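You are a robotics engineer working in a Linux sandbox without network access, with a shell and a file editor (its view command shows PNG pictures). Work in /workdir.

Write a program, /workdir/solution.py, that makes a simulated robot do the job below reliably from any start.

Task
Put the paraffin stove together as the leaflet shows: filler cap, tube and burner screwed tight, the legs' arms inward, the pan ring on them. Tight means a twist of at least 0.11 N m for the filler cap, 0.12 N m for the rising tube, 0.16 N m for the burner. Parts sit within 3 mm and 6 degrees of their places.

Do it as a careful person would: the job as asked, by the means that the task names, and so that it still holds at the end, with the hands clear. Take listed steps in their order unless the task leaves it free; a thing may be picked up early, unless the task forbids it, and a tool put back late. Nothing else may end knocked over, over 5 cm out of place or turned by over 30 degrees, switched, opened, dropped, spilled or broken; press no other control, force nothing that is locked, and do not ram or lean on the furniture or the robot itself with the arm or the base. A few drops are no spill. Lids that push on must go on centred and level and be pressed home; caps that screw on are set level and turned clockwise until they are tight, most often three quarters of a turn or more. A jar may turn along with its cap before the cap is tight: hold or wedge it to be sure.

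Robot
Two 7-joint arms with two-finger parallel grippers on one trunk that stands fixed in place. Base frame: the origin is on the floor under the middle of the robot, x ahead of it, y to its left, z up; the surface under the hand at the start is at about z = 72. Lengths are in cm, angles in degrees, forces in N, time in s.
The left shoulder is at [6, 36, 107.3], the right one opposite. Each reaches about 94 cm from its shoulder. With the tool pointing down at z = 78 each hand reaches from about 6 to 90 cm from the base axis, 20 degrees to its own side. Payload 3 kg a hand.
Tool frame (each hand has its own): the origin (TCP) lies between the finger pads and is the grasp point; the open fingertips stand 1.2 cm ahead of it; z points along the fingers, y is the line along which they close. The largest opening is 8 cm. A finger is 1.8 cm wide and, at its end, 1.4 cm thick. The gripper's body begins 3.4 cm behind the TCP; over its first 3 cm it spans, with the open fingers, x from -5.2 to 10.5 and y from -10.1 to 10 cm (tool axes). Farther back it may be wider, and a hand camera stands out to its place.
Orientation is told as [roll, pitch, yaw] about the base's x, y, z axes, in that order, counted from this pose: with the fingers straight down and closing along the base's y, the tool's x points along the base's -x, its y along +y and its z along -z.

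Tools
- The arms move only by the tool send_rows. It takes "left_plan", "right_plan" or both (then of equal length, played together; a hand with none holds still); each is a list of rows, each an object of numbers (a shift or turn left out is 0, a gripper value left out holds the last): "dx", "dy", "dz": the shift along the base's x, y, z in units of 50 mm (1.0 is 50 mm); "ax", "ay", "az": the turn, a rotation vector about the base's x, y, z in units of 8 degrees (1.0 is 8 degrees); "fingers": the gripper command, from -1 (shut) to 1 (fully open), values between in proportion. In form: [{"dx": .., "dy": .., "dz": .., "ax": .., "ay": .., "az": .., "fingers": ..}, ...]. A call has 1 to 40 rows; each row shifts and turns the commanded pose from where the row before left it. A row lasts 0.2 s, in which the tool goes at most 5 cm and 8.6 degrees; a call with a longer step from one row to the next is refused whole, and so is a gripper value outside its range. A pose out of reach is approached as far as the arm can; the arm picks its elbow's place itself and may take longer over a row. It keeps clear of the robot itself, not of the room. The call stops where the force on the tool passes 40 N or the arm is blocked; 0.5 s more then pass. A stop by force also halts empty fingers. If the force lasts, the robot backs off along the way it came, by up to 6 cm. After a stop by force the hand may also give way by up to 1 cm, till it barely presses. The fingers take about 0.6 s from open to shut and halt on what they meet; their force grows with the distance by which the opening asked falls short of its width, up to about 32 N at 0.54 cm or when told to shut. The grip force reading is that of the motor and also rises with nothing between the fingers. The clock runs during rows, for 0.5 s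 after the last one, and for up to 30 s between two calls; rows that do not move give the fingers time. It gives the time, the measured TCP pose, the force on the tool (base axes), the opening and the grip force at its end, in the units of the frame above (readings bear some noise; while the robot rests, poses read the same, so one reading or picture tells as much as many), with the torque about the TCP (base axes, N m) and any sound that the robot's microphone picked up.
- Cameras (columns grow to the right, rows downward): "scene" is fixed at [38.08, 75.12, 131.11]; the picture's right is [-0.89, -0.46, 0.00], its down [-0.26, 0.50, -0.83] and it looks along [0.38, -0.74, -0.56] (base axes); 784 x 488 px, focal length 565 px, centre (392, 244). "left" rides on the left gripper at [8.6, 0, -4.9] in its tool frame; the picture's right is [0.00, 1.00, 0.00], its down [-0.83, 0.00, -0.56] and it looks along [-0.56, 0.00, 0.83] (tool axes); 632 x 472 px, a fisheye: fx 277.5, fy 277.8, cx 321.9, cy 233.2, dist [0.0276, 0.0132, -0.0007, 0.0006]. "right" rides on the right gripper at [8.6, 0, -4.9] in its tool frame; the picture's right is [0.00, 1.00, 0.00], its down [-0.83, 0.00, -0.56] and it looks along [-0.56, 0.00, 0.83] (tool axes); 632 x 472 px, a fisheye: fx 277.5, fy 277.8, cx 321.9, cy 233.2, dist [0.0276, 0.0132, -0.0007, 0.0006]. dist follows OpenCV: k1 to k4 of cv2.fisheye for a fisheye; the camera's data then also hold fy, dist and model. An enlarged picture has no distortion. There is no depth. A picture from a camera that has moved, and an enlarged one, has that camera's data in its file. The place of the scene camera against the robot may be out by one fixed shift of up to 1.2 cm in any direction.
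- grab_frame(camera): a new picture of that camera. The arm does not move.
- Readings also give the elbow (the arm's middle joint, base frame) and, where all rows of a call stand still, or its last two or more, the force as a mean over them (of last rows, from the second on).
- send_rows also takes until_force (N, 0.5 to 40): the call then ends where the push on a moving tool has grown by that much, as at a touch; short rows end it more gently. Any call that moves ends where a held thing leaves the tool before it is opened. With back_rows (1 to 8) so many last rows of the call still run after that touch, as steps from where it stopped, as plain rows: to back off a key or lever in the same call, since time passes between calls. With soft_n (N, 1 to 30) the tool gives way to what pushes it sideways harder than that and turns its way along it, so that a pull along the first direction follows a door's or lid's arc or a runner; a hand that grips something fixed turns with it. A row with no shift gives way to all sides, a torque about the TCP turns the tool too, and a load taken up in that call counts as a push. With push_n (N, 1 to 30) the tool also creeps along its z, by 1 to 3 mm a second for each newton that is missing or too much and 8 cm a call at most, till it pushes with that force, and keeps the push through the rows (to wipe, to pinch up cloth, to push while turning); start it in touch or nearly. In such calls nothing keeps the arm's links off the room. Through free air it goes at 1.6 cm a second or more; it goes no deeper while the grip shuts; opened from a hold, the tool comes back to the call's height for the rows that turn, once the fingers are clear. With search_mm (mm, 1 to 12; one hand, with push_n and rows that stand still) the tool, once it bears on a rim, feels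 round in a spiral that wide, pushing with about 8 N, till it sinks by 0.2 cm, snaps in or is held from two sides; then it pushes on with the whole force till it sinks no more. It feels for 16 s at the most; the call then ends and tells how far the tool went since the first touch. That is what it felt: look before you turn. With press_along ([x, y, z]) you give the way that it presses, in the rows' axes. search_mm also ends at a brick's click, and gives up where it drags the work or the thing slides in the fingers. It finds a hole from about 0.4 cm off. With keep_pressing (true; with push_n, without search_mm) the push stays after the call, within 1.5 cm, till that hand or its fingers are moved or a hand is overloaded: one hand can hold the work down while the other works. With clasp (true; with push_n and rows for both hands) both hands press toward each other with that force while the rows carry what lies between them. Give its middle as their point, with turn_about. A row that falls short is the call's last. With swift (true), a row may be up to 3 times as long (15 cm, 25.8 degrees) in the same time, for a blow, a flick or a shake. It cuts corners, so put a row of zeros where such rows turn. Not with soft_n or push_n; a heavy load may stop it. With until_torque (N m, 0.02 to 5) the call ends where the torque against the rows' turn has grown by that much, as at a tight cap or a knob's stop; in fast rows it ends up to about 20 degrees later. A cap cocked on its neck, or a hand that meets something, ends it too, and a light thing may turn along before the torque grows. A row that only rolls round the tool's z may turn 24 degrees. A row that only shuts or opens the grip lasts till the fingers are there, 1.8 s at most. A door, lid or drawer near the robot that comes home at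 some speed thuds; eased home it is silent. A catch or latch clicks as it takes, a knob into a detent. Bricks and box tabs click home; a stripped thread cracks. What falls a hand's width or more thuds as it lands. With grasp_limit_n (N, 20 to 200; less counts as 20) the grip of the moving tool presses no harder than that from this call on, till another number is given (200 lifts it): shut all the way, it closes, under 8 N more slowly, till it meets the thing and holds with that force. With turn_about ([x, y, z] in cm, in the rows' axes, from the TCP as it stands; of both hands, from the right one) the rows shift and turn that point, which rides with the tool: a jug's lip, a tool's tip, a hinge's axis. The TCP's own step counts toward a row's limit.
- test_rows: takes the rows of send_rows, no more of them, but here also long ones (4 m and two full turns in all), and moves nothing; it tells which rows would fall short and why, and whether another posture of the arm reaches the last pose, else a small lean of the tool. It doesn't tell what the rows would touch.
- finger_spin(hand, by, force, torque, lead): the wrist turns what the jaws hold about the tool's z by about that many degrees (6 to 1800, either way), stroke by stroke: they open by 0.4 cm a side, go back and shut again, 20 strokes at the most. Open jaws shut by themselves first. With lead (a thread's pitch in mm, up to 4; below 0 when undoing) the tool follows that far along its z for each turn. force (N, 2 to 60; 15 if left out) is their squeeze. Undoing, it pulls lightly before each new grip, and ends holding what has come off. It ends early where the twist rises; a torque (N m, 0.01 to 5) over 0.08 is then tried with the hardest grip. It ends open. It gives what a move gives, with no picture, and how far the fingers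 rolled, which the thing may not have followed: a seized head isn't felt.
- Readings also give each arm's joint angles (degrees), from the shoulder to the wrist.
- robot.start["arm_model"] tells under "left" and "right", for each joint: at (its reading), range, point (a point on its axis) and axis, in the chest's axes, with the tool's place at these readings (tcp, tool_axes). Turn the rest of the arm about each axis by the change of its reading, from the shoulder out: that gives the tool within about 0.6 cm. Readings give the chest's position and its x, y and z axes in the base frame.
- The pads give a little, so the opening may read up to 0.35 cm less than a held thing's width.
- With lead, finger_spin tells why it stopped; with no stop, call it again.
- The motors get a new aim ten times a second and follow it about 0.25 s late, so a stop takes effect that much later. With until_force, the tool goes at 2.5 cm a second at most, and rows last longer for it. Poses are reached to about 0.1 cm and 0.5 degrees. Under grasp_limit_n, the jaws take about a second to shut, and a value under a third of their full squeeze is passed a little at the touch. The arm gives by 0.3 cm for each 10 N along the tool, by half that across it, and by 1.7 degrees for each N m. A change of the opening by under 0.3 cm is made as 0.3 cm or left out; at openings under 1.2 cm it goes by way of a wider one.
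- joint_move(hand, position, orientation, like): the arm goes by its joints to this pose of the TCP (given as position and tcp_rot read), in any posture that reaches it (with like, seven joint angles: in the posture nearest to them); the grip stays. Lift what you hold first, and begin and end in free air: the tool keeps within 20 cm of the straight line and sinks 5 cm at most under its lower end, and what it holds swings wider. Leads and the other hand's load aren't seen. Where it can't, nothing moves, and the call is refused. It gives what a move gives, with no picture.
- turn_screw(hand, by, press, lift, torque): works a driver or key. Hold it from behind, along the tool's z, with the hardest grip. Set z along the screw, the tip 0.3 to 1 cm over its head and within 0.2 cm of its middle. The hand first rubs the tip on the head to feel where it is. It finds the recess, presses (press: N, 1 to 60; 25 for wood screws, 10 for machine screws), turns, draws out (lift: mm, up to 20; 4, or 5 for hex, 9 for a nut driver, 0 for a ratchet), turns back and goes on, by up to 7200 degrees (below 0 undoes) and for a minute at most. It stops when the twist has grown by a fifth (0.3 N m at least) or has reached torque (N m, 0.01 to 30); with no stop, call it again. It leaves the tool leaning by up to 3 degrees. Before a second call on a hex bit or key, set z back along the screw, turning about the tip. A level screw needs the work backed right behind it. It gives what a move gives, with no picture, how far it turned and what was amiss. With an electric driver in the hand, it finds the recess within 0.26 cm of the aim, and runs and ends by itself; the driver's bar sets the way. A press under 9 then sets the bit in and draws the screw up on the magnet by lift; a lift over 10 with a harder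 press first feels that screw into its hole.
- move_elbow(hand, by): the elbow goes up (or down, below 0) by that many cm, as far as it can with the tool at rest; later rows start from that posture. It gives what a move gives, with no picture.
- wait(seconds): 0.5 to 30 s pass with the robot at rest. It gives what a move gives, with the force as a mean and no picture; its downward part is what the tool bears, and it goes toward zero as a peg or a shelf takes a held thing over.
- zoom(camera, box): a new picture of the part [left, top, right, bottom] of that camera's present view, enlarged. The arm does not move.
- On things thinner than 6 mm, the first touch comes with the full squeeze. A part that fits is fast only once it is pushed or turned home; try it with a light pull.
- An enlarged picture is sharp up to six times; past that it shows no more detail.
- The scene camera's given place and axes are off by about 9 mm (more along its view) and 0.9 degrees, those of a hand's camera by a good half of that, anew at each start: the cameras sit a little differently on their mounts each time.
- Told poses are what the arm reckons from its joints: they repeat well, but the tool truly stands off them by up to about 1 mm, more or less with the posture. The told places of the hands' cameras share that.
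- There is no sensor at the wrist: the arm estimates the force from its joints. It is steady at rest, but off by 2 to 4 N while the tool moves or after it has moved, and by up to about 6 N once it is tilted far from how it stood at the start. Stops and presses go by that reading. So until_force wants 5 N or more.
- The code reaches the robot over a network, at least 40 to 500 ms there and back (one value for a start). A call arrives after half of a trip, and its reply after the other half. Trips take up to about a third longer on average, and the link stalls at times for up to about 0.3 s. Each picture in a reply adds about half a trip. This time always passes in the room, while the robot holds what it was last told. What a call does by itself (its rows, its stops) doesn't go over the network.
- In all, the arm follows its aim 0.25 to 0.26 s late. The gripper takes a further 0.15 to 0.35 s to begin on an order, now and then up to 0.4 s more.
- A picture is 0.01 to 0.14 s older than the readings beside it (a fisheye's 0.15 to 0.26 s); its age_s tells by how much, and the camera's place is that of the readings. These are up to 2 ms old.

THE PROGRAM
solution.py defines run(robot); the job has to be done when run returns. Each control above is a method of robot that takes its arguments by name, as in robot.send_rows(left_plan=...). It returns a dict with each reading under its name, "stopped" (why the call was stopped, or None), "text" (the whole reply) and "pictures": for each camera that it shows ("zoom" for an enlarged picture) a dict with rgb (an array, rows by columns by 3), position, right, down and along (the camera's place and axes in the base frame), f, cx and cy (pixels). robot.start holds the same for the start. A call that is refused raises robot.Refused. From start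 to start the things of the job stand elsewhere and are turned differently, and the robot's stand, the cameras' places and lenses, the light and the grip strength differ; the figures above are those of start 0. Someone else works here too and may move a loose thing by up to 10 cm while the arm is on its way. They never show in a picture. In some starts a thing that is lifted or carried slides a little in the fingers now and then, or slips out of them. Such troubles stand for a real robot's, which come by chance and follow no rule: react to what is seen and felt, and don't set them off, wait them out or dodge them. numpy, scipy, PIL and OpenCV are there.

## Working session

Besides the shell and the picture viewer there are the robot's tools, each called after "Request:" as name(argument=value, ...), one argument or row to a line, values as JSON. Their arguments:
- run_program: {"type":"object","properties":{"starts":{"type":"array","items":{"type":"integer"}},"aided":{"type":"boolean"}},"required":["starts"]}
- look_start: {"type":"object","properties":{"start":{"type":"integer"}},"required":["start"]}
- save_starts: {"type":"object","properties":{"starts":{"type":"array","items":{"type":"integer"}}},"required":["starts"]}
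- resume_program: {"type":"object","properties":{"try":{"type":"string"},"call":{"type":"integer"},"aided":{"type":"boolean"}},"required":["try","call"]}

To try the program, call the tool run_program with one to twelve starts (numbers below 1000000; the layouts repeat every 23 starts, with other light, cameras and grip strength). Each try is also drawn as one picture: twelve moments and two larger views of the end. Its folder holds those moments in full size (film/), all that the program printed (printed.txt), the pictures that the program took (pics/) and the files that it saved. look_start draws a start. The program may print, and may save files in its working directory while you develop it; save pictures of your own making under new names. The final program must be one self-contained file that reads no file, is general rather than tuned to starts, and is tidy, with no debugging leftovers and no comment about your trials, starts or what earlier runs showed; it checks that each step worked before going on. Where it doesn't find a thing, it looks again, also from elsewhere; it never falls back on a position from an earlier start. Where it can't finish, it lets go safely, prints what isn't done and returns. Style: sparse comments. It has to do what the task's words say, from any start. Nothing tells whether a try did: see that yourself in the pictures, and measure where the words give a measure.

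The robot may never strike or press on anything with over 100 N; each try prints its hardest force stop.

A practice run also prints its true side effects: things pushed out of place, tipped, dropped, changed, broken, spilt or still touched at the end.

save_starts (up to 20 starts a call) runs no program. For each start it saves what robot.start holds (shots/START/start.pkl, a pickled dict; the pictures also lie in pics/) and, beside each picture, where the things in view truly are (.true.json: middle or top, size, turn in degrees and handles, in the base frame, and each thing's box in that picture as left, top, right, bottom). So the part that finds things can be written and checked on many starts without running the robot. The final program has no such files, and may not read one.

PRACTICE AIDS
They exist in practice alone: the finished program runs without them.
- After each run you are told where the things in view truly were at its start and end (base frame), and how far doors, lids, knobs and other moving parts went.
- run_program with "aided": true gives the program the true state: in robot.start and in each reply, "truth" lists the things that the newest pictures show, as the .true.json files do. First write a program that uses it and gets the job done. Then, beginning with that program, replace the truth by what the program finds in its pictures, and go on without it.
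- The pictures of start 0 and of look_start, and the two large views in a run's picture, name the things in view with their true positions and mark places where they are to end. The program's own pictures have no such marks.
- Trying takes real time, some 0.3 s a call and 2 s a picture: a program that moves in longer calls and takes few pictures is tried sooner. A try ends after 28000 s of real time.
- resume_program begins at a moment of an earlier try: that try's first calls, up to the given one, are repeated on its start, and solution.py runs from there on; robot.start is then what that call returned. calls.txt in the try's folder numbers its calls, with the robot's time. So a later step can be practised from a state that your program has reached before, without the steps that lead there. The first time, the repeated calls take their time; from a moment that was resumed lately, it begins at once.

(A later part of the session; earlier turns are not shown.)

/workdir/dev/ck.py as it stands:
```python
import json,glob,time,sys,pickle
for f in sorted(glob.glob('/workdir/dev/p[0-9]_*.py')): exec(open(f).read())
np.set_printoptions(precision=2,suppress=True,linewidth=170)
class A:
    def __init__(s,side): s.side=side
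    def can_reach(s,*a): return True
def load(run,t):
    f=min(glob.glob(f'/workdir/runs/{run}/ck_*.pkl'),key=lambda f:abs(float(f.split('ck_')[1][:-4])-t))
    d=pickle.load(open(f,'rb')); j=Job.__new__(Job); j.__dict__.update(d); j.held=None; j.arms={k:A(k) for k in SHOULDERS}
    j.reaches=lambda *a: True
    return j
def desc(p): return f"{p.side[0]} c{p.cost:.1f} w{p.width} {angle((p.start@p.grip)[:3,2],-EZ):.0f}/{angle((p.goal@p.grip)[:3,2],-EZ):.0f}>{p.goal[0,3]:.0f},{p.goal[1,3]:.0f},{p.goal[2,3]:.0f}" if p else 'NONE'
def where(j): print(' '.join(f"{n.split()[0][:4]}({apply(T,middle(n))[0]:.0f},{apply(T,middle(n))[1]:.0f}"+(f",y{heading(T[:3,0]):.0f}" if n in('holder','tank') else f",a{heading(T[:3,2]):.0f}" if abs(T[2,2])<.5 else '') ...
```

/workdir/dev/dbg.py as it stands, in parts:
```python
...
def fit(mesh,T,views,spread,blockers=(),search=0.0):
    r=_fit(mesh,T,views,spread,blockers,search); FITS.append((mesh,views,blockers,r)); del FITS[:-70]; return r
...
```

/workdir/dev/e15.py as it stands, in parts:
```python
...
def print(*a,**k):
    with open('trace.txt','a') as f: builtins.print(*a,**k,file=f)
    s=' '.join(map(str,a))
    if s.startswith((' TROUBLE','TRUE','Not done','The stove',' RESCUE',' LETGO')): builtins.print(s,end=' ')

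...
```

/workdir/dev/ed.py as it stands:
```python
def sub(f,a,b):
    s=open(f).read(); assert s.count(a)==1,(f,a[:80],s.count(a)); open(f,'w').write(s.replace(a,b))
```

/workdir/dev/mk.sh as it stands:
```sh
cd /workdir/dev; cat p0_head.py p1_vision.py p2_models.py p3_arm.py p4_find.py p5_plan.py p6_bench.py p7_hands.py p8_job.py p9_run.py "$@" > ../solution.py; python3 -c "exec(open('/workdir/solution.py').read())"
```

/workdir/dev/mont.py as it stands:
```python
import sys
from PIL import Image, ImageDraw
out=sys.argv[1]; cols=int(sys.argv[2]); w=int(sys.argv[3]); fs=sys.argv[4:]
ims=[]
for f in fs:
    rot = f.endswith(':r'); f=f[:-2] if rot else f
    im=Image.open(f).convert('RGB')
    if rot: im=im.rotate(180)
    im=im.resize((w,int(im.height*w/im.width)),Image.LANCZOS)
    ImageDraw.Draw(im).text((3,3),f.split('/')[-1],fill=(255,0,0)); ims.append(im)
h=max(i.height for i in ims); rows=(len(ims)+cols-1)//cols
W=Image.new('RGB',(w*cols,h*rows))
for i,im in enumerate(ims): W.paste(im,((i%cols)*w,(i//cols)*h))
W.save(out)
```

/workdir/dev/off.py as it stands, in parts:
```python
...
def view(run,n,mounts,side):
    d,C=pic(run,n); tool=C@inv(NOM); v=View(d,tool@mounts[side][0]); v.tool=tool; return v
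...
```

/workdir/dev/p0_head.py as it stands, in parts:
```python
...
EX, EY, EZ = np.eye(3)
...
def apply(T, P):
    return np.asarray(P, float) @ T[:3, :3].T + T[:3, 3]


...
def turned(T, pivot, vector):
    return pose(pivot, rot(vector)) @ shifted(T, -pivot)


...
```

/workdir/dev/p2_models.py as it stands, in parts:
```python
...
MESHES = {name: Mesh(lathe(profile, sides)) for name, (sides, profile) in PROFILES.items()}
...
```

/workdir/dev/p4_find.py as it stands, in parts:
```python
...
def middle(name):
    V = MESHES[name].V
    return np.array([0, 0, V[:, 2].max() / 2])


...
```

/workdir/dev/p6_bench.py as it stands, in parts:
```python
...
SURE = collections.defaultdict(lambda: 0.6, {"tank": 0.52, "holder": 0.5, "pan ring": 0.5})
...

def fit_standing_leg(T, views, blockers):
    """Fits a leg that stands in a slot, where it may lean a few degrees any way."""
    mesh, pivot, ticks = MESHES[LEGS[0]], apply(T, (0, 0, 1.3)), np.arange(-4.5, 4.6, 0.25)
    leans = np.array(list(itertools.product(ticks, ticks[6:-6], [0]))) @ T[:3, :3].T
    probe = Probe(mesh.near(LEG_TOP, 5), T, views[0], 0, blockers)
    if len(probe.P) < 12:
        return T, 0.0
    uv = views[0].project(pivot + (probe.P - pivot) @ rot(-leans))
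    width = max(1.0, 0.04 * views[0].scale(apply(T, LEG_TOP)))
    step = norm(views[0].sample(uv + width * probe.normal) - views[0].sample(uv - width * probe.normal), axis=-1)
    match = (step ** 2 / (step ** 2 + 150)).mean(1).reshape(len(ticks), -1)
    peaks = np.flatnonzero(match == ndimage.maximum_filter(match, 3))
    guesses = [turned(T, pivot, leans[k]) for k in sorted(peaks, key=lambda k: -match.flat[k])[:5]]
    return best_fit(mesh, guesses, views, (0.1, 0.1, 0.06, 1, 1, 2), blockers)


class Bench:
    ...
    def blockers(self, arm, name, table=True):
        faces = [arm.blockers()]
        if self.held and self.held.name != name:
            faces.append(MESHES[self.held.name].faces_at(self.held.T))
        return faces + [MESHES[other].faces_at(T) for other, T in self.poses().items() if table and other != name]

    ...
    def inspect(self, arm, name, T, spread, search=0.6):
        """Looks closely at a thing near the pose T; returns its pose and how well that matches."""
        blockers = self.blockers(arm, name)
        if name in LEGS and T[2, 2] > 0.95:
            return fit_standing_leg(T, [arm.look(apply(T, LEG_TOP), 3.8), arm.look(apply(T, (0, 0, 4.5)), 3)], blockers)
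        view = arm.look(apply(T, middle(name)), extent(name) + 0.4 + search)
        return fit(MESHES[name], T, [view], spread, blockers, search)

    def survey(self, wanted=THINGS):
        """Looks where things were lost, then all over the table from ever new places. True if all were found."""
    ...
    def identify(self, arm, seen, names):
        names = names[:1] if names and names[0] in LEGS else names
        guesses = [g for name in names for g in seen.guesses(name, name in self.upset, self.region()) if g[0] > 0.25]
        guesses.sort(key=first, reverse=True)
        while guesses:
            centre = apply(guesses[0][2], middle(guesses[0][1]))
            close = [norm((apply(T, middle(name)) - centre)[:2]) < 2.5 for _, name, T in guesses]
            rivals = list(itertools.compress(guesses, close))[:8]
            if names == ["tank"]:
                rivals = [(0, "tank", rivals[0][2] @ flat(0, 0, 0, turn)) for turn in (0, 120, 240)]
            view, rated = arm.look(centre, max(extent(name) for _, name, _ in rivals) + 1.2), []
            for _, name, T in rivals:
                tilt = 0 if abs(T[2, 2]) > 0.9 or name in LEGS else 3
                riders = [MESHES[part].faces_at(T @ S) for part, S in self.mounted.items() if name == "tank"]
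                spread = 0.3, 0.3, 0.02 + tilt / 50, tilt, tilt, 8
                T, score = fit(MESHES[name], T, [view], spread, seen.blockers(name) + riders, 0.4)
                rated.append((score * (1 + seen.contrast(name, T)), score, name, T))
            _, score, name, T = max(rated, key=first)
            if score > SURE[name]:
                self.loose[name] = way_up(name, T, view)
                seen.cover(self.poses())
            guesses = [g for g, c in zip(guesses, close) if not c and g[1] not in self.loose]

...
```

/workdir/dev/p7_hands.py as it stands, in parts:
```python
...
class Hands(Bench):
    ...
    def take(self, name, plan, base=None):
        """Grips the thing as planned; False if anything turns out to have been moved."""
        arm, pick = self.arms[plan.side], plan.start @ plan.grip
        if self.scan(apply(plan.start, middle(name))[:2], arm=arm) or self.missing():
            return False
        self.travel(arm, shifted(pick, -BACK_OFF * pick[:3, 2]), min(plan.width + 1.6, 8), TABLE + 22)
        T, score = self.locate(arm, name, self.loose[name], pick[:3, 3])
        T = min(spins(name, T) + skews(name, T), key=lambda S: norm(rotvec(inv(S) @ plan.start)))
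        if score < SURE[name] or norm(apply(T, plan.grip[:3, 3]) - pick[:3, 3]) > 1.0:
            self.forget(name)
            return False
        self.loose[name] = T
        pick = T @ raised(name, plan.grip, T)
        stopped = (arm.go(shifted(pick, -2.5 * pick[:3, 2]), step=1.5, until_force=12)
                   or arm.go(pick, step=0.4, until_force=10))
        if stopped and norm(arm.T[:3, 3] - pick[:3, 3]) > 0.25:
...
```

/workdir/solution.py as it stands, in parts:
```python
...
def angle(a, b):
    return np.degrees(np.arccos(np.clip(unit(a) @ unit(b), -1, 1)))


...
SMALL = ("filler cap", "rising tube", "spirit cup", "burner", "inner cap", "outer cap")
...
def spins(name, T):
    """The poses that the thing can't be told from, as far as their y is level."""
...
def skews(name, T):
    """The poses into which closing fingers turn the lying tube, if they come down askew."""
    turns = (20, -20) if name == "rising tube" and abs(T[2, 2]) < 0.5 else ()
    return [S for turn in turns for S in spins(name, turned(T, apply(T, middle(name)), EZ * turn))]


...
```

```bash
cd /workdir/dev; cat p8_job.py p9_run.py; ls ../runs | tail -5
```

```text
# ---------------------------------------------------------------- the job

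PITCH = {"filler cap": 0.15, "rising tube": 0.125, "burner": 0.125}
PRESS = {"filler cap": 9, "rising tube": 10, "burner": 13}
GRIP_HEIGHT = {"filler cap": 1.45, "rising tube": 2.55, "burner": 3.0}
STROKE = 240
FOOTPRINT = ([((0, 0, 0), 6.2)] + [(S[:3, 3], 1.0) for S in SOCKETS]
             + [(apply(flat(0, 0, 0, 30), (r, 0, 0)), 1.1) for r in (7, 8.6)])


class Job(Hands):
    def __init__(self, robot):
        super().__init__(robot)
        self.tight, self.fetched, self.hemmed_in = set(), set(), set()
        self.work_place, self.bad_places, self.searches = None, [], 0

    def undone(self):
        return [name for name in ORDER if name not in (self.tight if name in SCREWED else self.mounted)]

    def due(self):
        """The part to fit next; of the legs, the nearest that stands."""
        name, legs = self.undone()[0], [leg for leg in LEGS if leg in self.loose]
        return min(legs, key=lambda leg: self.loose[leg][0, 3] - 50 * self.loose[leg][2, 2]) if name in LEGS else name

    def awkward(self, name):
        """Whether a loose part leaves the arms little choice of how to take it."""
        T = self.loose.get(name)
        return T is not None and (T[2, 2] < 0.5 or min(strain(side, T[:3, 3]) for side in SHOULDERS) > 4
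                                  or norm((T - self.loose["tank"])[:2, 3]) < 9 + extent(name) * (name not in LEGS))

    # the tank's place

    def work_places(self):
        """Poses for the tank with their costs and the small things in the way, the best first."""
        tank, todo = self.loose["tank"], self.undone()
        x, y, turn = (a.ravel() for a in np.meshgrid(np.arange(58, 84.0), np.arange(-16, 34.0), (0, -20, 20, -45, 45)))
        moves = np.vstack([np.zeros(3), np.column_stack([x - tank[0, 3], y - tank[1, 3], turn])])

        def at(point, share=1.0):
            offset = complex(*point[:2]) * np.exp(1j * np.radians(heading(tank[:3, 0]) + share * moves[:, 2]))
            return tank[:2, 3] + share * moves[:, :2] + np.column_stack([offset.real, offset.imag])

        cost = norm(moves[:, :2], axis=1) / 15 + abs(moves[:, 2]) / 90 + moves.any(1)
        nearest_leg = min((self.loose[leg][:3, 3] for leg in LEGS if leg in self.loose), key=norm, default=None)
        sockets = iter(inv(tank) @ S for S in self.seats(LEGS[0]))
        tall = [apply(self.loose[leg], MESHES[leg].cloud) for leg in LEGS if leg in self.loose]
        tall = cKDTree(np.concatenate(tall + [np.zeros((1, 3))])[:, :2])
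        unfit = np.zeros(len(moves), bool)
        for name in todo:
            seat = at(next(sockets)[:3, 3] if name in LEGS else SEATS[name])
            source = nearest_leg if name in LEGS else self.poses()[name][:3, 3]
            at_seat = np.array([strain(side, seat) for side in SHOULDERS])
            at_source = np.array([[strain(side, source)] for side in SHOULDERS])
            if name in SCREWED:
                cost += (np.minimum(at_seat, 6) ** 2 / 12 + at_source ** 2 / 100).min(0)
                unfit |= (at_seat.min(0) > 4.5) | (tall.query(seat)[0] < SPIN_RADIUS)
            else:
                cost += (at_seat ** 2 / 70 + at_source ** 2 / 50).min(0)
        cost += 20 * unfit + 50 * (self.margin()[cells(at((0, 0)))] < 9.5) * moves.any(1)
        for T in self.bad_places:
            cost += 10 * (norm(at((0, 0)) - T[:2, 3], axis=1) < 4)
        blocked = {}
        for name, T in self.loose.items():
            if name != "tank":
                cloud = apply(T, MESHES[name].cloud)
                tree = cKDTree(cloud[cloud[:, 2] < TABLE + 9][::2, :2])
                gaps = [np.min([tree.query(at(c, share), distance_upper_bound=10)[0] - r for c, r in FOOTPRINT], 0)
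                        for share in np.linspace(0, 1, 9)]
                blocked[name] = moves.any(1) & ((np.min(gaps, 0) < min(0.7, gaps[0][0] - 0.1)) | (gaps[-1] < 1.5))
                stays = name in (*LEGS, "holder", *self.hemmed_in)
                cost += blocked[name] * (50 if stays else 0.4 if T[2, 2] < 0.5 else 1.6)
        rated, hindrance = [], self.hindrance()
        while cost.min() < 50 and len(rated) < 200 and sum(c < cost.min() for c, *_ in rated) < 10:
            k = cost.argmin()
            goal = nudged(tank, np.r_[moves[k, :2], 0, 0, 0, moves[k, 2]])
            rated.append((cost[k] + hindrance(goal), goal, [name for name in blocked if blocked[name][k]]))
            cost[norm((moves - moves[k]) * (1, 1, 0.1), axis=1) < 2.5] = np.inf
        return sorted(rated, key=first)[:10]

    def hindrance(self):
        """A function that rates how much the stove, at some pose, keeps the arms from the awkward parts."""
        stove, awkward = [MESHES["tank"].cloud] + [apply(T, MESHES[name].cloud) for name, T in self.mounted.items()], []
        for name in ORDER:
            if self.awkward(name):
                T, due = self.loose[name], name == self.due()
                picks = plans(name, T, [T], self.room(name, "tank", *self.mounted))[:60]
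                awkward.append((40 if due else 2, np.concatenate(stove)[::2], picks[::1 if due else 4]))
            if name not in self.mounted and name not in LEGS:
                stove.append(apply(pose(SEATS[name]), MESHES[name].cloud))

        def rate(goal):
            rooms = ((weight, Room(apply(goal, cloud)), picks) for weight, cloud, picks in awkward)
            return sum(weight for weight, room, picks in rooms if all(
                room.cost(p.side, p.start @ p.grip, hand_boxes(p.width + 2.4, BACK_OFF)) == np.inf for p in picks))

        return rate

    def place_tank(self):
        """Takes one step toward having the tank where the hands can work on it."""
        tank = self.loose["tank"]
        for _, goal, in_the_way in self.work_places():
            if norm(goal - tank) < 0.01:
                self.work_place = goal[:3, 3]
                return
            slide = [nudged(tank, share * np.r_[goal[:3, 3] - tank[:3, 3], rotvec(goal[:3, :3] @ tank[:3, :3].T)])
                     for share in np.linspace(0, 1, 7)]
            room = self.room("tank", *self.mounted, *in_the_way)
            riders = [apply(T, MESHES[name].cloud) for name, T in self.mounted.items()]
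            for plan in plans("tank", tank, [goal], room, STEEP + LEANING + SLANTED[:2], riders)[:6]:
                arm, boxes = self.arms[plan.side], hand_boxes(plan.width + 0.6)
                if (all(room.cost(plan.side, T @ plan.grip, boxes) < np.inf for T in slide)
                        and self.reaches(arm, *(T @ plan.grip for T in slide[::3]))):
                    if not in_the_way:
                        return self.drag_tank(plan)
                    lane = np.concatenate([apply(T, MESHES["tank"].cloud[::5]) for T in slide])
                    if not self.shift(in_the_way[0], lane):
                        self.hemmed_in.add(in_the_way[0])
                    return None
        self.work_place = tank[:3, 3]

    def drag_tank(self, plan):
        if self.take("tank", plan):
            arm = self.held.arm
            try:
                arm.go(shifted(plan.goal, EZ * 0.05) @ inv(self.held.H), step=0.8, turn=3, until_force=18)
            finally:
                self.loose["tank"] = flat(*self.held.T[:2, 3], TABLE, heading(self.held.T[:3, 0]))
                self.release(arm)
            self.scan(plan.goal[:2, 3], arm=arm)
            if "tank" in self.loose and norm((self.loose["tank"] - plan.goal)[:3, 3]) < 1:
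                self.work_place = plan.goal[:3, 3]

    # screwing

    def spinner(self, name):
        """An arm that can turn a part through a whole stroke at its seat."""
        room, boxes = self.room(name), hand_boxes(BITES[name][1] + 0.8)
        point = self.seats(name)[0][:3, 3] + EZ * (GRIP_HEIGHT[name] + 0.1)
        for side in sorted(self.arms, key=lambda side: wrist(side, point, -EZ)[0]):
            stroke = [with_roll(side, point, -EZ, ROLL_RANGE[side][1] - 20 - a) for a in range(0, STROKE + 31, 10)]
            if all(room.cost(side, T, boxes) < np.inf for T in stroke):
                return self.arms[side]
        return None

    def gauge(self, arm, name):
        """Sees how a part stands on its stud; returns how far it has yet to go down, or None if that can't be seen."""
        tank = self.loose["tank"]
        found, score = fit(MESHES["tank"], tank, [arm.look(self.seats(name)[0][:3, 3] - EZ, 5.5)],
                           (0.3, 0.3, 0.06, 0, 0, 0.7), self.blockers(arm, "tank"), 0.45)
        if score < 0.45:
            self.withdraw(arm)
            self.forget("tank")
            raise Trouble("the tank isn't where it was")
        self.loose["tank"] = found
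        T, seat = self.poses()[name], self.seats(name)[0]
        view, blockers = arm.look(apply(T, middle(name)), extent(name) + 0.8), self.blockers(arm, name)
        guesses = [shifted(T, EZ * up) @ flat(0, 0, 0, turn) for up in (-0.2, -0.08, 0.05) for turn in (0, 15)]
        T, score = best_fit(MESHES[name], guesses, [view], (0.02, 0.02, 0.2, 0, 0, 8), blockers)
        if score < 0.5:
            return None
        self.mounted[name] = flat(*SEATS[name][:2], T[2, 3] - found[2, 3], heading((inv(found) @ T)[:3, 0]))
        return T[2, 3] - seat[2, 3]

    def twist(self, arm, name, turn):
        """Turns the gripped part clockwise under a push; returns how far the tank went along."""
        rows = int(np.ceil(abs(turn) / (5 if abs(turn) <= 30 else 15)))
        poses = [nudged(arm.aim, np.r_[0, 0, 0, 0, 0, -turn * k / rows]) for k in range(rows + 1)]
        stopped = arm.follow(poses[:1] + poses, push_n=PRESS[name])
        arm.aim = pose((*poses[-1][:2, 3], arm.T[2, 3]), poses[-1][:3, :3]) if not stopped else arm.T
        tank, part, view = self.loose["tank"], self.poses()[name], arm.frame()
        blockers = [arm.blockers(), MESHES[name].faces_at(part)]
        guesses = [turned(tank, part[:3, 3], -EZ * a) for a in np.linspace(0, turn, int(abs(turn) / 6) + 1)]
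        found = best_fit(MESHES["tank"], guesses, [view], (0.15, 0.15, 0.06, 0, 0, 3), blockers)[0]
        along = wrap(heading(tank[:3, 0]) - heading(found[:3, 0]))
        if abs(along) > 1 or norm((found - tank)[:2, 3]) > 0.15:
            self.loose["tank"] = found
        self.mounted[name] = self.mounted[name] @ flat(0, 0, 0, along - turn)
        return along

    def screw(self, arm, name):
        """Turns a part down its thread till the tank, pressed onto the table, turns along or the hardest grip slips."""
        opening, resistance, slips, turn_left = BITES[name][1] + 0.8, 0.0, 0, (THREAD[name] / PITCH[name] + 3) * 360

        def grip_pose(above=0.0):
            T = self.poses()[name]
            G = with_roll(arm.side, T[:3, 3] + EZ * (GRIP_HEIGHT[name] + above), -EZ, ROLL_RANGE[arm.side][1] - 35)
            return nudged(G, np.r_[0, 0, 0, 0, 0, wrap(heading(T[:3, 0]) - heading(G[:3, 0]), 30)])

        def resists():
            return resistance >= 12 or slips >= 3 or turn_left <= 0

        self.travel(arm, grip_pose(4), opening)
        self.gauge(arm, name)
        for _ in range(16):
            centred = with_roll(arm.side, grip_pose()[:3, 3], -EZ, roll_of(arm.side, arm.aim))
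            arm.go(centred, grip_pose(), step=0.5, turn=20)
            free = ((self.gauge(arm, name) or 0) - 0.08) / PITCH[name] * 360
            arm.go(grip_pose())
            arm.settle(grip_pose())
            arm.grip(0, grasp_limit_n=200)
            stroke = STROKE if abs(arm.opening - BITES[name][1]) < 0.4 else 0
            while stroke and not resists():
                turn = min(stroke, 120 if free > 120 and resistance < 2 else 24)
                along = self.twist(arm, name, turn)
                stroke, free, turn_left = stroke - turn, free - turn, turn_left - turn
                resistance = max(along, resistance + along - 1.5, 0)
                if abs(apply(inv(arm.T), self.poses()[name][:3, 3])[0]) > 0.4:
                    stroke, slips = 0, slips + (free < 480)
            arm.go(shifted(arm.aim, EZ * 0.03 * max(arm.reading("force")[2] - 2, 0)))
            arm.grip(opening)
            if resists():
                break
        gap = self.gauge(arm, name)
        self.withdraw(arm)
        if not resists() or (gap or 0) > 0.2:
            raise Trouble(f"the {name} didn't come tight")
        self.tight.add(name)

    # the whole

    def search(self):
        if not self.survey():
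            self.searches += 1
            if "tank" not in self.loose or not any(self.rescue(name) for name in self.missing() if name in TINTS):
                raise Trouble("not found: " + ", ".join(self.missing()))

    def rescue(self, name):
        """Looks whether a missing part leans on something. If so, lays it flat or slides the tank out of its way."""
        T, score = propped_pose(name, self.overviews(), self.margin() > 0.7)
        if score > 0.45 and not self.lay_flat(name, T):
            self.loose[name], self.propped = T, name
            self.bad_places.append(self.loose["tank"])
            try:
                self.place_tank()
            finally:
                self.forget(name)
                self.propped = None
        return score > 0.45

    def step(self):
        """Does the next thing that the assembly needs."""
        self.check_hold()
        self.free_fingers()
        if self.held:
            return self.deliver()
        if self.missing():
            return self.search()
        name = self.due()
        if self.work_place is None or norm(self.work_place - self.loose["tank"][:3, 3]) > 3:
            return self.place_tank()
        arm = self.spinner(name) if name in SCREWED else None
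        if arm and name in self.mounted:
            return self.screw(arm, name)
        workable = arm or name not in SCREWED
        plan = workable and self.choose(name, self.resting_seats(name), STEEP if name == "pan ring" else TILTS)
        if plan:
            return self.take(name, plan, "tank")
        if (workable or self.awkward(name) and name not in self.fetched) and self.shift(name):
            return self.fetched.add(name)
        T = self.poses()[name]
        for other in SMALL + ("pan ring",):
            if other != name and other in self.loose and workable and not plans(name, T, [T], self.room(name)):
                if plans(name, T, [T], self.room(name, other)) and self.shift(other, apply(T, MESHES[name].cloud)):
                    return None
        if workable and not plans(name, T, [T], self.room(name, "tank", *self.mounted)):
            self.forget(name)
        else:
            self.work_place = None
            self.bad_places.append(self.loose["tank"])
        raise Trouble(f"there is no way to fit the {name} from here")

    def calibrate(self):
        for arm in self.arms.values():
            if arm.calibrate() < 0.7:
                self.park(arm)
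                arm.calibrate()

    def put_aside(self):
        if self.held:
            self.held.base, self.held.tries = None, 1
            self.deliver()


def attempt(action, *arguments):
    """Runs one action; False if it went wrong."""
    try:
        action(*arguments)
    except Exception as trouble:
        print(f"{type(trouble).__name__}: {trouble}")
        return False
    return True


def run(robot):
    job = Job(robot)
    attempt(job.calibrate)
    setbacks = steps = 0
    while job.undone() and setbacks < 16 and steps < 60 and job.searches < 5:
        before = len(job.undone())
        setbacks += not attempt(job.step)
        steps += 1
        if len(job.undone()) < before:
            setbacks = steps = job.searches = 0
    for action in (job.check_hold, job.put_aside, job.put_down_here, job.free_fingers):
        attempt(action)
    for arm in job.arms.values():
        attempt(job.park, arm)
    print("Not done: " + ", ".join(job.undone()) if job.undone() else "The stove is assembled.")
055_start15
055_start16
055_start17
056_start17
057_start17
```

```bash
cd /workdir/runs/057_start17; cat printed.txt | head -60; ls pics | awk -F_ '$1>=800 && $1<=850' | tr '\n' ' '
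```

```text
[1010] outer  l c5 42/42>77,19,74 L84 H75
[1048] outer  l c5 21/64>77,20,76 L86 H92 gap-0.10 -outer 
[1089] outer  l c5 39/52>69,0,86 L72 S71 TROUBLE[1096] outer cap can't be made out in finge; S71 H62e(2,0,-7) d0.9/11 TROUBLE[1099] outer cap has turned in fingers; S78 H63e(-1,0,-7) STOP[1115] the force on the tool chan left[ 0.   0.  -0.7] gap0.58 TROUBLE[1116] outer cap didn't go home; S77 H60e(-3,2,-7) d0.3/0 gap0.63 TROUBLE[1130] outer cap didn't go home; !outer 
[1173] outer  l c4 21/64>63,18,76 L84 H95 gap-0.24 -outer 
[1220] outer  l c1 0/0>63,18,74 L79 H80
[1256] outer  l c5 38/52>69,0,86 L92 S73 H91 C98The stove is assembled.
TRUE 
801_zoom.json 801_zoom.png 804_zoom.json 804_zoom.png 813_zoom.json 813_zoom.png 819_zoom.json 819_zoom.png 822_zoom.json 822_zoom.png 823_zoom.json 823_zoom.png 824_zoom.json 824_zoom.png 827_zoom.json 827_zoom.png 830_zoom.json 830_zoom.png 841_zoom.json 841_zoom.png 842_zoom.json 842_zoom.png 845_zoom.json 845_zoom.png 846_zoom.json 846_zoom.png 850_zoom.json 850_zoom.png 
```

```bash
cd /workdir/runs/057_start17; python3 ../../dev/mont.py /workdir/dev/m1.png 3 450 pics/823_zoom.png pics/824_zoom.png pics/827_zoom.png pics/830_zoom.png pics/841_zoom.png pics/842_zoom.png; ls
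```

```text
calls.txt
ck_1009.6.pkl
ck_1020.6.pkl
ck_1047.5.pkl
ck_1059.7.pkl
ck_1066.9.pkl
ck_1088.6.pkl
ck_1096.3.pkl
ck_1099.1.pkl
ck_1116.3.pkl
ck_1129.8.pkl
ck_1144.4.pkl
ck_1149.8.pkl
ck_1173.0.pkl
ck_1185.5.pkl
ck_1191.6.pkl
ck_1220.1.pkl
ck_1233.3.pkl
ck_1255.7.pkl
ck_953.2.pkl
ck_976.6.pkl
film
film.png
pics
printed.txt
s001_held.pkl
s001_held.png
s002_held.pkl
s002_held.png
s003_sight.pkl
s003_sight.png
s004_sight.pkl
s004_sight.png
s005_held.pkl
s005_held.png
s006_sight.pkl
s006_sight.png
s007_held.pkl
s007_held.png
s008_sight.pkl
s008_sight.png
s009_held.pkl
s009_held.png
s010_held.pkl
s010_held.png
s011_held.pkl
s011_held.png
s012_sight.pkl
s012_sight.png
s013_held.pkl
s013_held.png
s014_put.pkl
s014_put.png
solution.py
trouble1.pkl
trouble1.png
trouble2.pkl
trouble2.png
trouble3.pkl
trouble3.png
trouble4.pkl
trouble4.png
zfinal.pkl
zfinal.png
```

View /workdir/dev/m1.png

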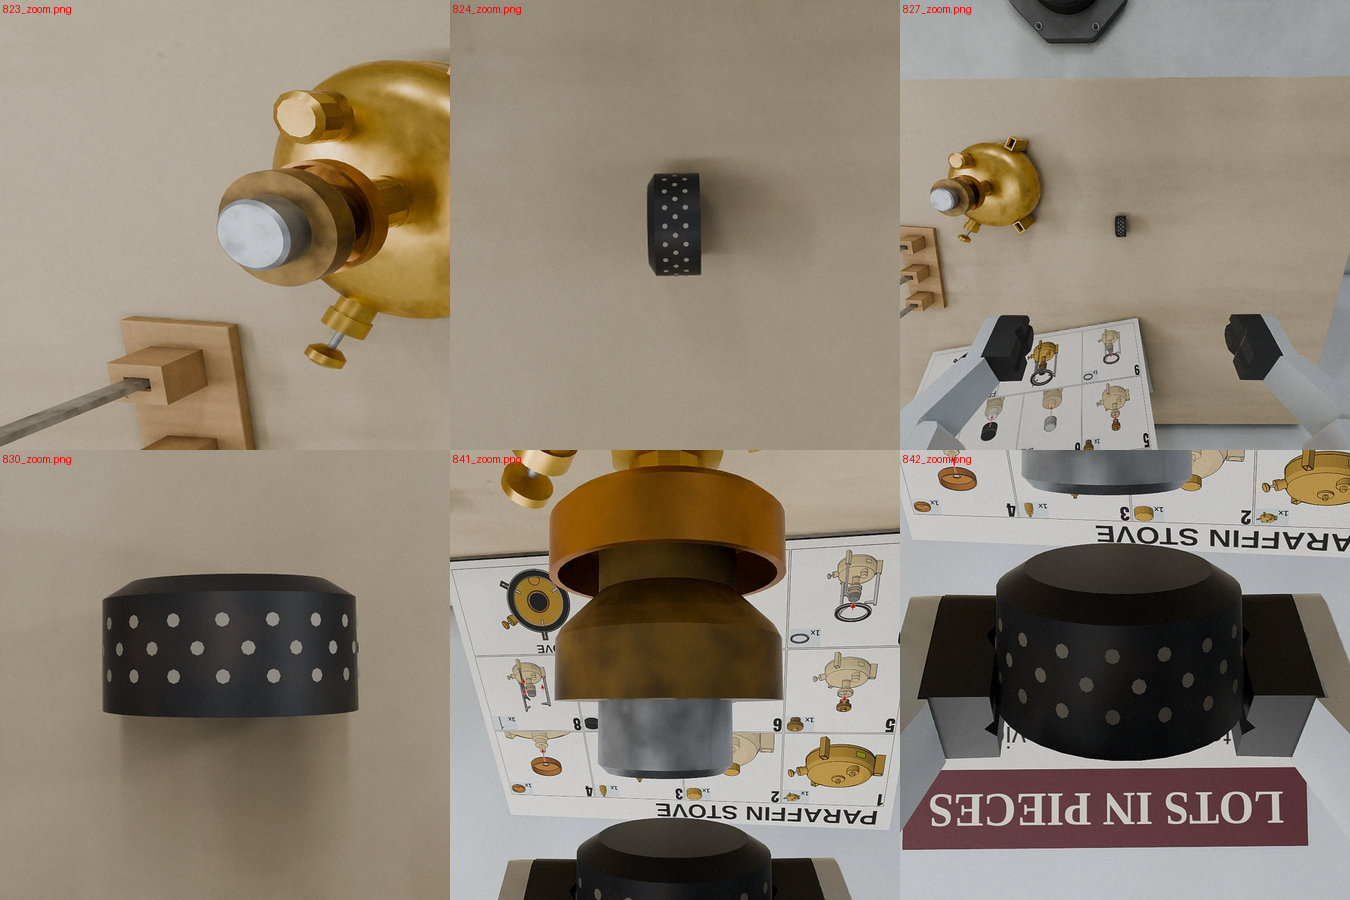

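```bash
cd /workdir/dev; cat off.py | head -60; cat dbg.py | head -80; cat ../runs/057_start17/pics/830_zoom.json; cat ed.py
```

```text
exec(open('ck.py').read())
from PIL import Image
exec(open('dbg.py').read().split('def show')[0])
def pic(run,n,j=None):
    """an Overview-ready View from a saved zoom, camera corrected with the checkpoint's mount"""
    d=json.load(open(f'/workdir/runs/{run}/pics/{n:03d}_zoom.json')); d['rgb']=np.array(Image.open(f'/workdir/runs/{run}/pics/{n:03d}_zoom.png').convert('RGB'))
    return d,pose(d['position'],Rotation.from_matrix(np.column_stack([d['right'],d['down'],d['along']])).as_matrix())
NOM=pose((8.6,0,-4.9),np.column_stack([(0,1,0),(-.827,0,-.562),(-.562,0,.827)]))
def view(run,n,mounts,side):
    d,C=pic(run,n); tool=C@inv(NOM); v=View(d,tool@mounts[side][0]); v.tool=tool; return v
def mounts(run,t):
    f=min(glob.glob(f'/workdir/runs/{run}/ck_*.pkl'),key=lambda f:abs(float(f.split('ck_')[1][:-4])-t)); return pickle.load(open(f,'rb'))['arms']
import pickle
from PIL import Image
np.set_printoptions(precision=3,suppress=True,linewidth=170)
def save(name,view,arm=None,items=(),blockers=(),mesh=None):
    d=dict(view.picture); d['T']=view.T
    if arm is not None: d['tool']=arm.T; d['opening']=arm.opening
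    d['items']=[(n,T) for n,T in items]; d['blockers']=[np.float32(x) for x in blockers]
    pickle.dump(d,open(name+'.pkl','wb'))
    im=view.rgb.copy()
    for n,T in items:
        p=Probe(mesh or MESHES[n],T,view,3,blockers)
        if len(p.P):
            st,pl=p.peaks(); q=(st*np.exp(-.5*(pl/1.5)**2)).max(1)
            for uv,s in zip(p.uv,q): cv2.circle(im,tuple(np.rint(uv*16).astype(int)),14,(0,255,0) if s>.4 else (255,0,0),-1,cv2.LINE_AA,4)
    Image.fromarray(im).save(name+'.png')
def show(a,tag=''):
    L=a.readings; h=a.side
    print(tag,'t',L['time_s'],'p',L[h+'_position'],'rot',L[h+'_tcp_rot'],'F',L[h+'_force'],'T',L[h+'_ft_torque'],'open',L[h+'_opening'],'gf',L[h+'_grasp_force'],'q7',L[h+'_joint angles'][6])
def extra(reply):
    return [l for l in reply['text'].split('\n') if not l.startswith(('left_','right_','chest','time_s'))]
def truth(readings,name): return [t for t in readings['truth'] if t['name']==name]
def tank_truth(t):
    T=flat(t['centre'][0],t['centre'][1],72,t['yaw']); return T@pose((-.64,-.85,0))
def down(p,yaw=0): return pose(p,rot(EZ*yaw)@DOWN)
import time
NM={'inner cap':'inner burner cap','outer cap':'outer burner cap','tank':'stove tank','holder':'leg holder',**dict.fromkeys(LEGS,'stove leg')}
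RD={}
def true_of(name,T):
    off={'tank':(.64,.85,4),**dict.fromkeys(LEGS,(-1.45,0,8))}.get(name,middle(name))
    p=apply(T,off); c=[t for t in RD['r'].get('truth',[]) if t['name']==NM.get(name,name)]
    if not c: return None
    t=min(c,key=lambda t:norm(t['centre']-p)); return t,p-t['centre']
def err(name,T):
    r=true_of(name,T)
    if r is None: return ''
    t,e=r; s='e(%d,%d,%d)'%tuple(np.rint(e*10))
    if name in LEGS or name=='tank': s+='y%.0f'%wrap(heading(T[:3,0])-t['yaw'])
    return s
def report(b):
    print('; '.join(f"{n.split()[0]} {err(n,T)}" for n,T in b.poses().items()))
_fit=fit; FITS=[]
def fit(mesh,T,views,spread,blockers=(),search=0.0):
    r=_fit(mesh,T,views,spread,blockers,search); FITS.append((mesh,views,blockers,r)); del FITS[:-70]; return r
def snap(tag,k=-1):
    mesh,views,bl,(T,s)=FITS[k]; n=([n for n,m in MESHES.items() if m.V is mesh.V]+['tank'])[0]
    for i,v in enumerate(views): save(f"{tag}{'_%d'%i if i else ''}",v,None,[(n,T)],bl,mesh)
def setup(b):
    RD['r']=b.arms['left'].readings
    class D(dict):
        def __setitem__(s,n,T):
            ks=[k for k,f in enumerate(FITS) if f[3][0] is T]
            if ks and RD.get('verbose',1):
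                print(f"  {n} {FITS[ks[-1]][3][1]:.2f} {err(n,T)}",end=''); RD['n']=RD.get('n',0)+1; snap(f"s{RD['n']:03d}_{n.split()[0]}",ks[-1])
            dict.__setitem__(s,n,T)
    b.loose=D(b.loose)

import glob,os
def rel(name):
    t={t['name']:t for t in RD['r'].get('truth',[])}
    if 'stove tank' not in t or NM.get(name,name) not in t: return ''
    a,b=t['stove tank'],t[NM.get(name,name)]
    return f"[y{a['yaw']:.0f} foot{b['foot_top_z'][0]} t{b['tilt']} r{wrap(b['yaw']-a['yaw']):.0f}]"
def checkpoint(b):
    d={k:(dict(v) if isinstance(v,dict) else v) for k,v in b.__dict__.items() if not callable(v) and k not in('arms','held','recent')}
    d['held']=b.held and dict(b.held.__dict__,arm=b.held.arm.side)
    d['arms']={s:(a.mount,a.aim) for s,a in b.arms.items()}
    d['where']=RD['r']['left_position']+RD['r']['right_position']
    pickle.dump(d,open(f"ck_{RD['r']['time_s']:.1f}.pkl",'wb'))
def restore(b,start):
    c=[(abs(float(f.split('ck_')[1][:-4])-start['time_s']),-os.path.getmtime(f),f) for f in glob.glob('/workdir/runs/*/ck_*.pkl')]
    for _,_,f in sorted(c)[:30]:
        d=pickle.load(open(f,'rb'))
        if norm(np.array(d['where'])-np.array(list(start['left_position'])+list(start['right_position'])))<.3: break
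    else: raise SystemExit('no checkpoint')
    for s,(m,aim) in d.pop('arms').items(): b.arms[s].mount,b.arms[s].aim=m,aim
    h=d.pop('held'); d.pop('where')
    for k,v in d.items():
        if k=='loose': dict.update(b.loose,v)
        else: setattr(b,k,v)
    if h: b.held=Held.__new__(Held); b.held.__dict__.update(h,arm=b.arms[h['arm']])
{"position": [76.01, 19.67, 86.8], "right": [-1.0, -0.0091, -0.0022], "down": [-0.0089, 0.9963, -0.0855], "along": [0.0029, -0.0855, -0.9963], "f": 1281.3, "cx": 260.3, "cy": 177.3, "age_s": 0.237}def sub(f,a,b):
    s=open(f).read(); assert s.count(a)==1,(f,a[:80],s.count(a)); open(f,'w').write(s.replace(a,b))
```

```bash
cd /workdir/dev; cat ck.py | head -20; cat > t30.py <<'E'
exec(open('off.py').read())
run='057_start17'
ck=pickle.load(open(f'/workdir/runs/{run}/ck_1059.7.pkl','rb'))
ck2=pickle.load(open(f'/workdir/runs/{run}/ck_1066.9.pkl','rb'))
T0=ck2['loose'].get('outer cap'); print(T0)
m=ck2['arms']
name='outer cap'
for n,sp,se in ((824,(0.3,0.3,0.08,3,3,8),0.4),(830,(0.4,0.4,0.06,3,3,6),0.6)):
    v=view(run,n,m,'left')
    for turn in (0,180):
        T=turned(T0,apply(T0,middle(name)),EZ*turn)
        F,s=fit(MESHES[name],T,[v],sp,[],se); print(n,turn,round(s,3),F[:3,2],apply(F,middle(name)))
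E
python3 t30.py
```

```text
import json,glob,time,sys,pickle
for f in sorted(glob.glob('/workdir/dev/p[0-9]_*.py')): exec(open(f).read())
np.set_printoptions(precision=2,suppress=True,linewidth=170)
class A:
    def __init__(s,side): s.side=side
    def can_reach(s,*a): return True
def load(run,t):
    f=min(glob.glob(f'/workdir/runs/{run}/ck_*.pkl'),key=lambda f:abs(float(f.split('ck_')[1][:-4])-t))
    d=pickle.load(open(f,'rb')); j=Job.__new__(Job); j.__dict__.update(d); j.held=None; j.arms={k:A(k) for k in SHOULDERS}
    j.reaches=lambda *a: True
    return j
def desc(p): return f"{p.side[0]} c{p.cost:.1f} w{p.width} {angle((p.start@p.grip)[:3,2],-EZ):.0f}/{angle((p.goal@p.grip)[:3,2],-EZ):.0f}>{p.goal[0,3]:.0f},{p.goal[1,3]:.0f},{p.goal[2,3]:.0f}" if p else 'NONE'
def where(j): print(' '.join(f"{n.split()[0][:4]}({apply(T,middle(n))[0]:.0f},{apply(T,middle(n))[1]:.0f}"+(f",y{heading(T[:3,0]):.0f}" if n in('holder','tank') else f",a{heading(T[:3,2]):.0f}" if abs(T[2,2])<.5 else '')+')' for n,T in j.loose.items()))
[[ 0.01  -1.    -0.006 76.068]
 [-0.018 -0.007  1.    18.412]
 [-1.    -0.01  -0.018 73.777]
 [ 0.     0.     0.     1.   ]]
824 0 0.628 [-0.014  1.     0.003] [76.09  19.174 73.754]
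824 180 0.901 [ 0.015 -1.    -0.004] [76.09  19.163 73.755]
830 0 0.717 [-0.014  1.     0.001] [75.875 19.331 73.734]
830 180 0.934 [ 0.014 -1.    -0.004] [75.879 19.085 73.737]
```

```bash
cd /workdir/dev; mkdir -p old/v54; cp p*.py old/v54/; python3 - <<'E'
exec(open('ed.py').read())
sub('p6_bench.py','''def fit_standing_leg(T, views, blockers):''','''def fit_either_way(name, T, view, spread, blockers, search):
    """Fits a thing; a small part that lies on its side is also tried end for end."""
    T, score = fit(MESHES[name], T, [view], spread, blockers, search)
    if name not in SMALL or abs(T[2, 2]) > 0.5:
        return T, score
    rival = fit(MESHES[name], turned(T, apply(T, middle(name)), EZ * 180), [view], spread, blockers, search)
    return rival if rival[1] > score + 0.04 else (T, score)


def fit_standing_leg(T, views, blockers):''')
sub('p6_bench.py','''        return fit(MESHES[name], T, [view], spread, blockers, search)

    def survey''','''        return fit_either_way(name, T, view, spread, blockers, search)

    def survey''')
sub('p6_bench.py','''                T, score = fit(MESHES[name], T, [view], spread, seen.blockers(name) + riders, 0.4)''','''                T, score = fit_either_way(name, T, view, spread, seen.blockers(name) + riders, 0.4)''')
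sub('p7_hands.py','''        T = min(spins(name, T) + skews(name, T), key=''','''        if score >= SURE[name] and angle(T[:3, 2], plan.start[:3, 2]) > 90:
            self.loose[name] = T
            return False
        T = min(spins(name, T) + skews(name, T), key=''')
E
sh mk.sh; awk 'length>120' ../solution.py; wc -l ../solution.py; tail -5 ../solution.py
```

```text
1958 ../solution.py
    for action in (job.check_hold, job.put_aside, job.put_down_here, job.free_fingers):
        attempt(action)
    for arm in job.arms.values():
        attempt(job.park, arm)
    print("Not done: " + ", ".join(job.undone()) if job.undone() else "The stove is assembled.")
```

Request:
run_program(
  starts=[18,19,20,21,22],
)

```text
start 18: the program ran to its end; ended at 1056 s after 746 calls; force stops 0; side effects: none; picture: runs/058_start18/film.png
truly, at the start (base frame, cm): stove tank middle [77.8, -1.0, 76.0], turned 77.0 degrees; stove leg middle [72.4, -16.5, 80.8], turned -86.0 degrees; stove leg middle [77.9, -16.1, 80.8], turned -86.0 degrees; stove leg middle [83.4, -15.7, 80.8], turned -86.0 degrees; pan ring middle [79.5, -32.3, 72.4], turned -89.0 degrees; spirit cup middle [67.8, 25.1, 72.6], turned -85.0 degrees; inner burner cap middle [60.9, -1.1, 72.6], turned 115.0 degrees; outer burner cap middle [63.9, 12.7, 72.9], turned -99.0 degrees; filler cap middle [87.4, 29.7, 72.7], turned -72.0 degrees; rising tube middle [81.6, 14.3, 73.1], turned 18.0 degrees; burner middle [77.6, 26.1, 74.0], turned -37.0 degrees; leg holder middle [78.3, -17.5, 73.8], turned -86.0 degrees; leaflet middle [99.3, -6.3, 85.3], turned -93.0 degrees
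truly, at the end (base frame, cm): stove tank middle [71.3, 1.7, 76.0], turned 33.0 degrees; stove leg middle [68.8, -4.4, 82.0], turned -117.0 degrees; stove leg middle [68.3, 5.2, 82.0], turned 123.0 degrees; stove leg middle [76.6, 0.8, 82.0], turned 3.0 degrees; pan ring middle [71.2, 0.5, 89.6], turned -75.0 degrees; spirit cup middle [71.2, 0.6, 83.0], turned -134.0 degrees; inner burner cap middle [71.2, 0.6, 86.6], turned 130.0 degrees; outer burner cap middle [71.2, 0.6, 86.8], turned -99.0 degrees; filler cap middle [73.5, -3.0, 79.9], turned -161.0 degrees; rising tube middle [71.2, 0.6, 81.4], turned 131.0 degrees; burner middle [71.2, 0.6, 84.7], turned -115.0 degrees
The stove is assembled.

start 19: the program ran to its end; ended at 987 s after 693 calls; force stops 0; side effects: none; picture: runs/058_start19/film.png
truly, at the start (base frame, cm): stove tank middle [81.1, 3.6, 76.0], turned -96.0 degrees; stove leg middle [72.9, -8.9, 80.8], turned -112.0 degrees; stove leg middle [78.0, -10.9, 80.8], turned -112.0 degrees; stove leg middle [83.0, -13.0, 80.8], turned -112.0 degrees; pan ring middle [79.5, -27.8, 72.4], turned -69.0 degrees; spirit cup middle [86.1, 17.4, 72.6], turned -60.0 degrees; inner burner cap middle [69.0, -3.1, 72.6], turned -64.0 degrees; outer burner cap middle [85.5, 30.5, 72.9], turned 16.0 degrees; filler cap middle [79.9, 23.8, 72.7], turned 45.0 degrees; rising tube middle [59.9, 8.1, 73.1], turned -136.0 degrees; burner middle [66.0, 24.5, 74.0], turned 161.0 degrees; leg holder middle [77.6, -12.4, 73.8], turned -112.0 degrees
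truly, at the end (base frame, cm): stove tank middle [62.5, 11.2, 76.0], turned -175.0 degrees; stove leg middle [63.7, 6.6, 82.0], turned -85.0 degrees; stove leg middle [58.1, 14.3, 82.0], turned 155.0 degrees; stove leg middle [67.7, 15.1, 82.0], turned 35.0 degrees; pan ring middle [63.2, 12.1, 89.6], turned -38.0 degrees; spirit cup middle [63.1, 12.0, 83.0], turned -110.0 degrees; inner burner cap middle [63.1, 12.0, 86.6], turned -63.0 degrees; outer burner cap middle [63.1, 12.1, 86.8], turned 1.0 degrees; filler cap middle [62.7, 16.3, 79.9], turned -34.0 degrees; rising tube middle [63.1, 12.1, 81.4], turned -17.0 degrees; burner middle [63.1, 12.1, 84.7], turned 96.0 degrees; sheave middle [61.5, -61.5, 72.8], turned -90.0 degrees
The stove is assembled.

start 20: the program ran to its end; ended at 1137 s after 773 calls; force stops 0; side effects: none; picture: runs/058_start20/film.png
truly, at the start (base frame, cm): stove tank middle [72.4, -1.1, 76.0], turned -138.0 degrees; stove leg middle [77.6, -15.6, 80.8], turned -111.0 degrees; stove leg middle [82.7, -17.6, 80.8], turned -111.0 degrees; stove leg middle [87.8, -19.6, 80.8], turned -111.0 degrees; pan ring middle [71.4, -41.5, 72.4], turned 107.0 degrees; spirit cup middle [90.7, 37.3, 72.6], turned 123.0 degrees; inner burner cap middle [84.4, 38.9, 72.6], turned -102.0 degrees; outer burner cap middle [67.1, 28.3, 72.9], turned 95.0 degrees; filler cap middle [57.8, 20.1, 72.7], turned -152.0 degrees; rising tube middle [81.8, 26.5, 73.1], turned -58.0 degrees; burner middle [75.6, 21.6, 74.0], turned 98.0 degrees; leg holder middle [82.4, -19.1, 73.8], turned -111.0 degrees
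truly, at the end (base frame, cm): stove tank middle [66.2, -3.9, 76.0], turned 150.0 degrees; stove leg middle [64.5, -8.4, 82.0], turned -120.0 degrees; stove leg middle [72.6, -3.4, 82.0], turned 0.0 degrees; stove leg middle [64.2, 1.3, 82.0], turned 120.0 degrees; pan ring middle [67.2, -3.5, 89.6], turned 137.0 degrees; spirit cup middle [67.2, -3.4, 83.0], turned 97.0 degrees; outer burner cap middle [67.2, -3.5, 86.8], turned 65.0 degrees; filler cap middle [69.3, 0.3, 79.9], turned 144.0 degrees; rising tube middle [67.1, -3.5, 81.4], turned 15.0 degrees; burner middle [67.1, -3.5, 84.7], turned 35.0 degrees
Trouble: the rising tube can't be made out in the fingers
Trouble: the rising tube can't be made out in the fingers
The stove is assembled.

start 21: the program ran to its end; ended at 1119 s after 652 calls; force stops 0; side effects: none; picture: runs/058_start21/film.png
truly, at the start (base frame, cm): stove tank middle [65.8, 3.8, 76.0], turned -118.0 degrees; stove leg middle [59.0, -10.5, 80.8], turned -107.0 degrees; stove leg middle [64.3, -12.1, 80.8], turned -107.0 degrees; stove leg middle [69.5, -13.7, 80.8], turned -107.0 degrees; pan ring middle [78.1, -30.4, 72.4], turned -15.0 degrees; spirit cup middle [82.0, 37.1, 72.6], turned -44.0 degrees; inner burner cap middle [71.9, 27.2, 72.6], turned 99.0 degrees; outer burner cap middle [64.2, 28.3, 72.9], turned 66.0 degrees; filler cap middle [68.8, 18.6, 72.7], turned -9.0 degrees; rising tube middle [82.0, 18.5, 73.1], turned -141.0 degrees; burner middle [83.0, -14.7, 74.0], turned 15.0 degrees; leg holder middle [64.1, -13.6, 73.8], turned -107.0 degrees; sheave middle [61.5, -66.5, 72.8], turned -90.0 degrees
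truly, at the end (base frame, cm): stove tank middle [64.7, 2.6, 76.0], turned -175.0 degrees; stove leg middle [65.7, -2.1, 82.0], turned -85.0 degrees; stove leg middle [60.2, 6.1, 82.0], turned 155.0 degrees; stove leg middle [69.8, 6.9, 82.0], turned 35.0 degrees; pan ring middle [65.2, 3.5, 89.6], turned 14.0 degrees; spirit cup middle [65.2, 3.6, 83.0], turned -90.0 degrees; inner burner cap middle [65.3, 3.6, 86.6], turned 69.0 degrees; outer burner cap middle [65.3, 3.5, 86.8], turned 36.0 degrees; filler cap middle [64.9, 7.8, 79.9], turned -36.0 degrees; rising tube middle [65.3, 3.5, 81.4], turned -2.0 degrees; burner middle [65.3, 3.5, 84.7], turned -68.0 degrees
The stove is assembled.

start 22: the program ran to its end; ended at 987 s after 698 calls; force stops 0; side effects: none; picture: runs/058_start22/film.png
truly, at the start (base frame, cm): stove tank middle [65.3, -6.4, 76.0], turned 55.0 degrees; stove leg middle [72.8, -20.4, 80.8], turned -94.0 degrees; stove leg middle [78.3, -20.8, 80.8], turned -94.0 degrees; stove leg middle [83.8, -21.2, 80.8], turned -94.0 degrees; pan ring middle [86.6, -34.4, 72.4], turned 1.0 degrees; spirit cup middle [77.3, 15.8, 72.6], turned 40.0 degrees; inner burner cap middle [66.2, 22.5, 72.6], turned 147.0 degrees; outer burner cap middle [87.1, 19.0, 72.9], turned -85.0 degrees; filler cap middle [62.0, 12.9, 72.7], turned -35.0 degrees; rising tube middle [84.7, -2.3, 73.1], turned -177.0 degrees; burner middle [69.8, 15.4, 74.0], turned 90.0 degrees; leg holder middle [78.5, -22.2, 73.8], turned -94.0 degrees
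truly, at the end (base frame, cm): stove tank middle [67.7, 5.3, 76.0], turned -7.0 degrees; stove leg middle [71.5, 1.3, 82.0], turned -37.0 degrees; stove leg middle [61.9, 2.2, 82.0], turned -157.0 degrees; stove leg middle [67.4, 9.9, 82.0], turned 83.0 degrees; pan ring middle [66.9, 4.5, 89.6], turned 16.0 degrees; spirit cup middle [66.9, 4.5, 83.0], turned 96.0 degrees; inner burner cap middle [67.0, 4.5, 86.6], turned 148.0 degrees; outer burner cap middle [66.9, 4.5, 86.8], turned -100.0 degrees; filler cap middle [66.4, 0.2, 79.9], turned -97.0 degrees; rising tube middle [66.9, 4.5, 81.4], turned 139.0 degrees; burner middle [66.9, 4.5, 84.7], turned 88.0 degrees
The stove is assembled.
```

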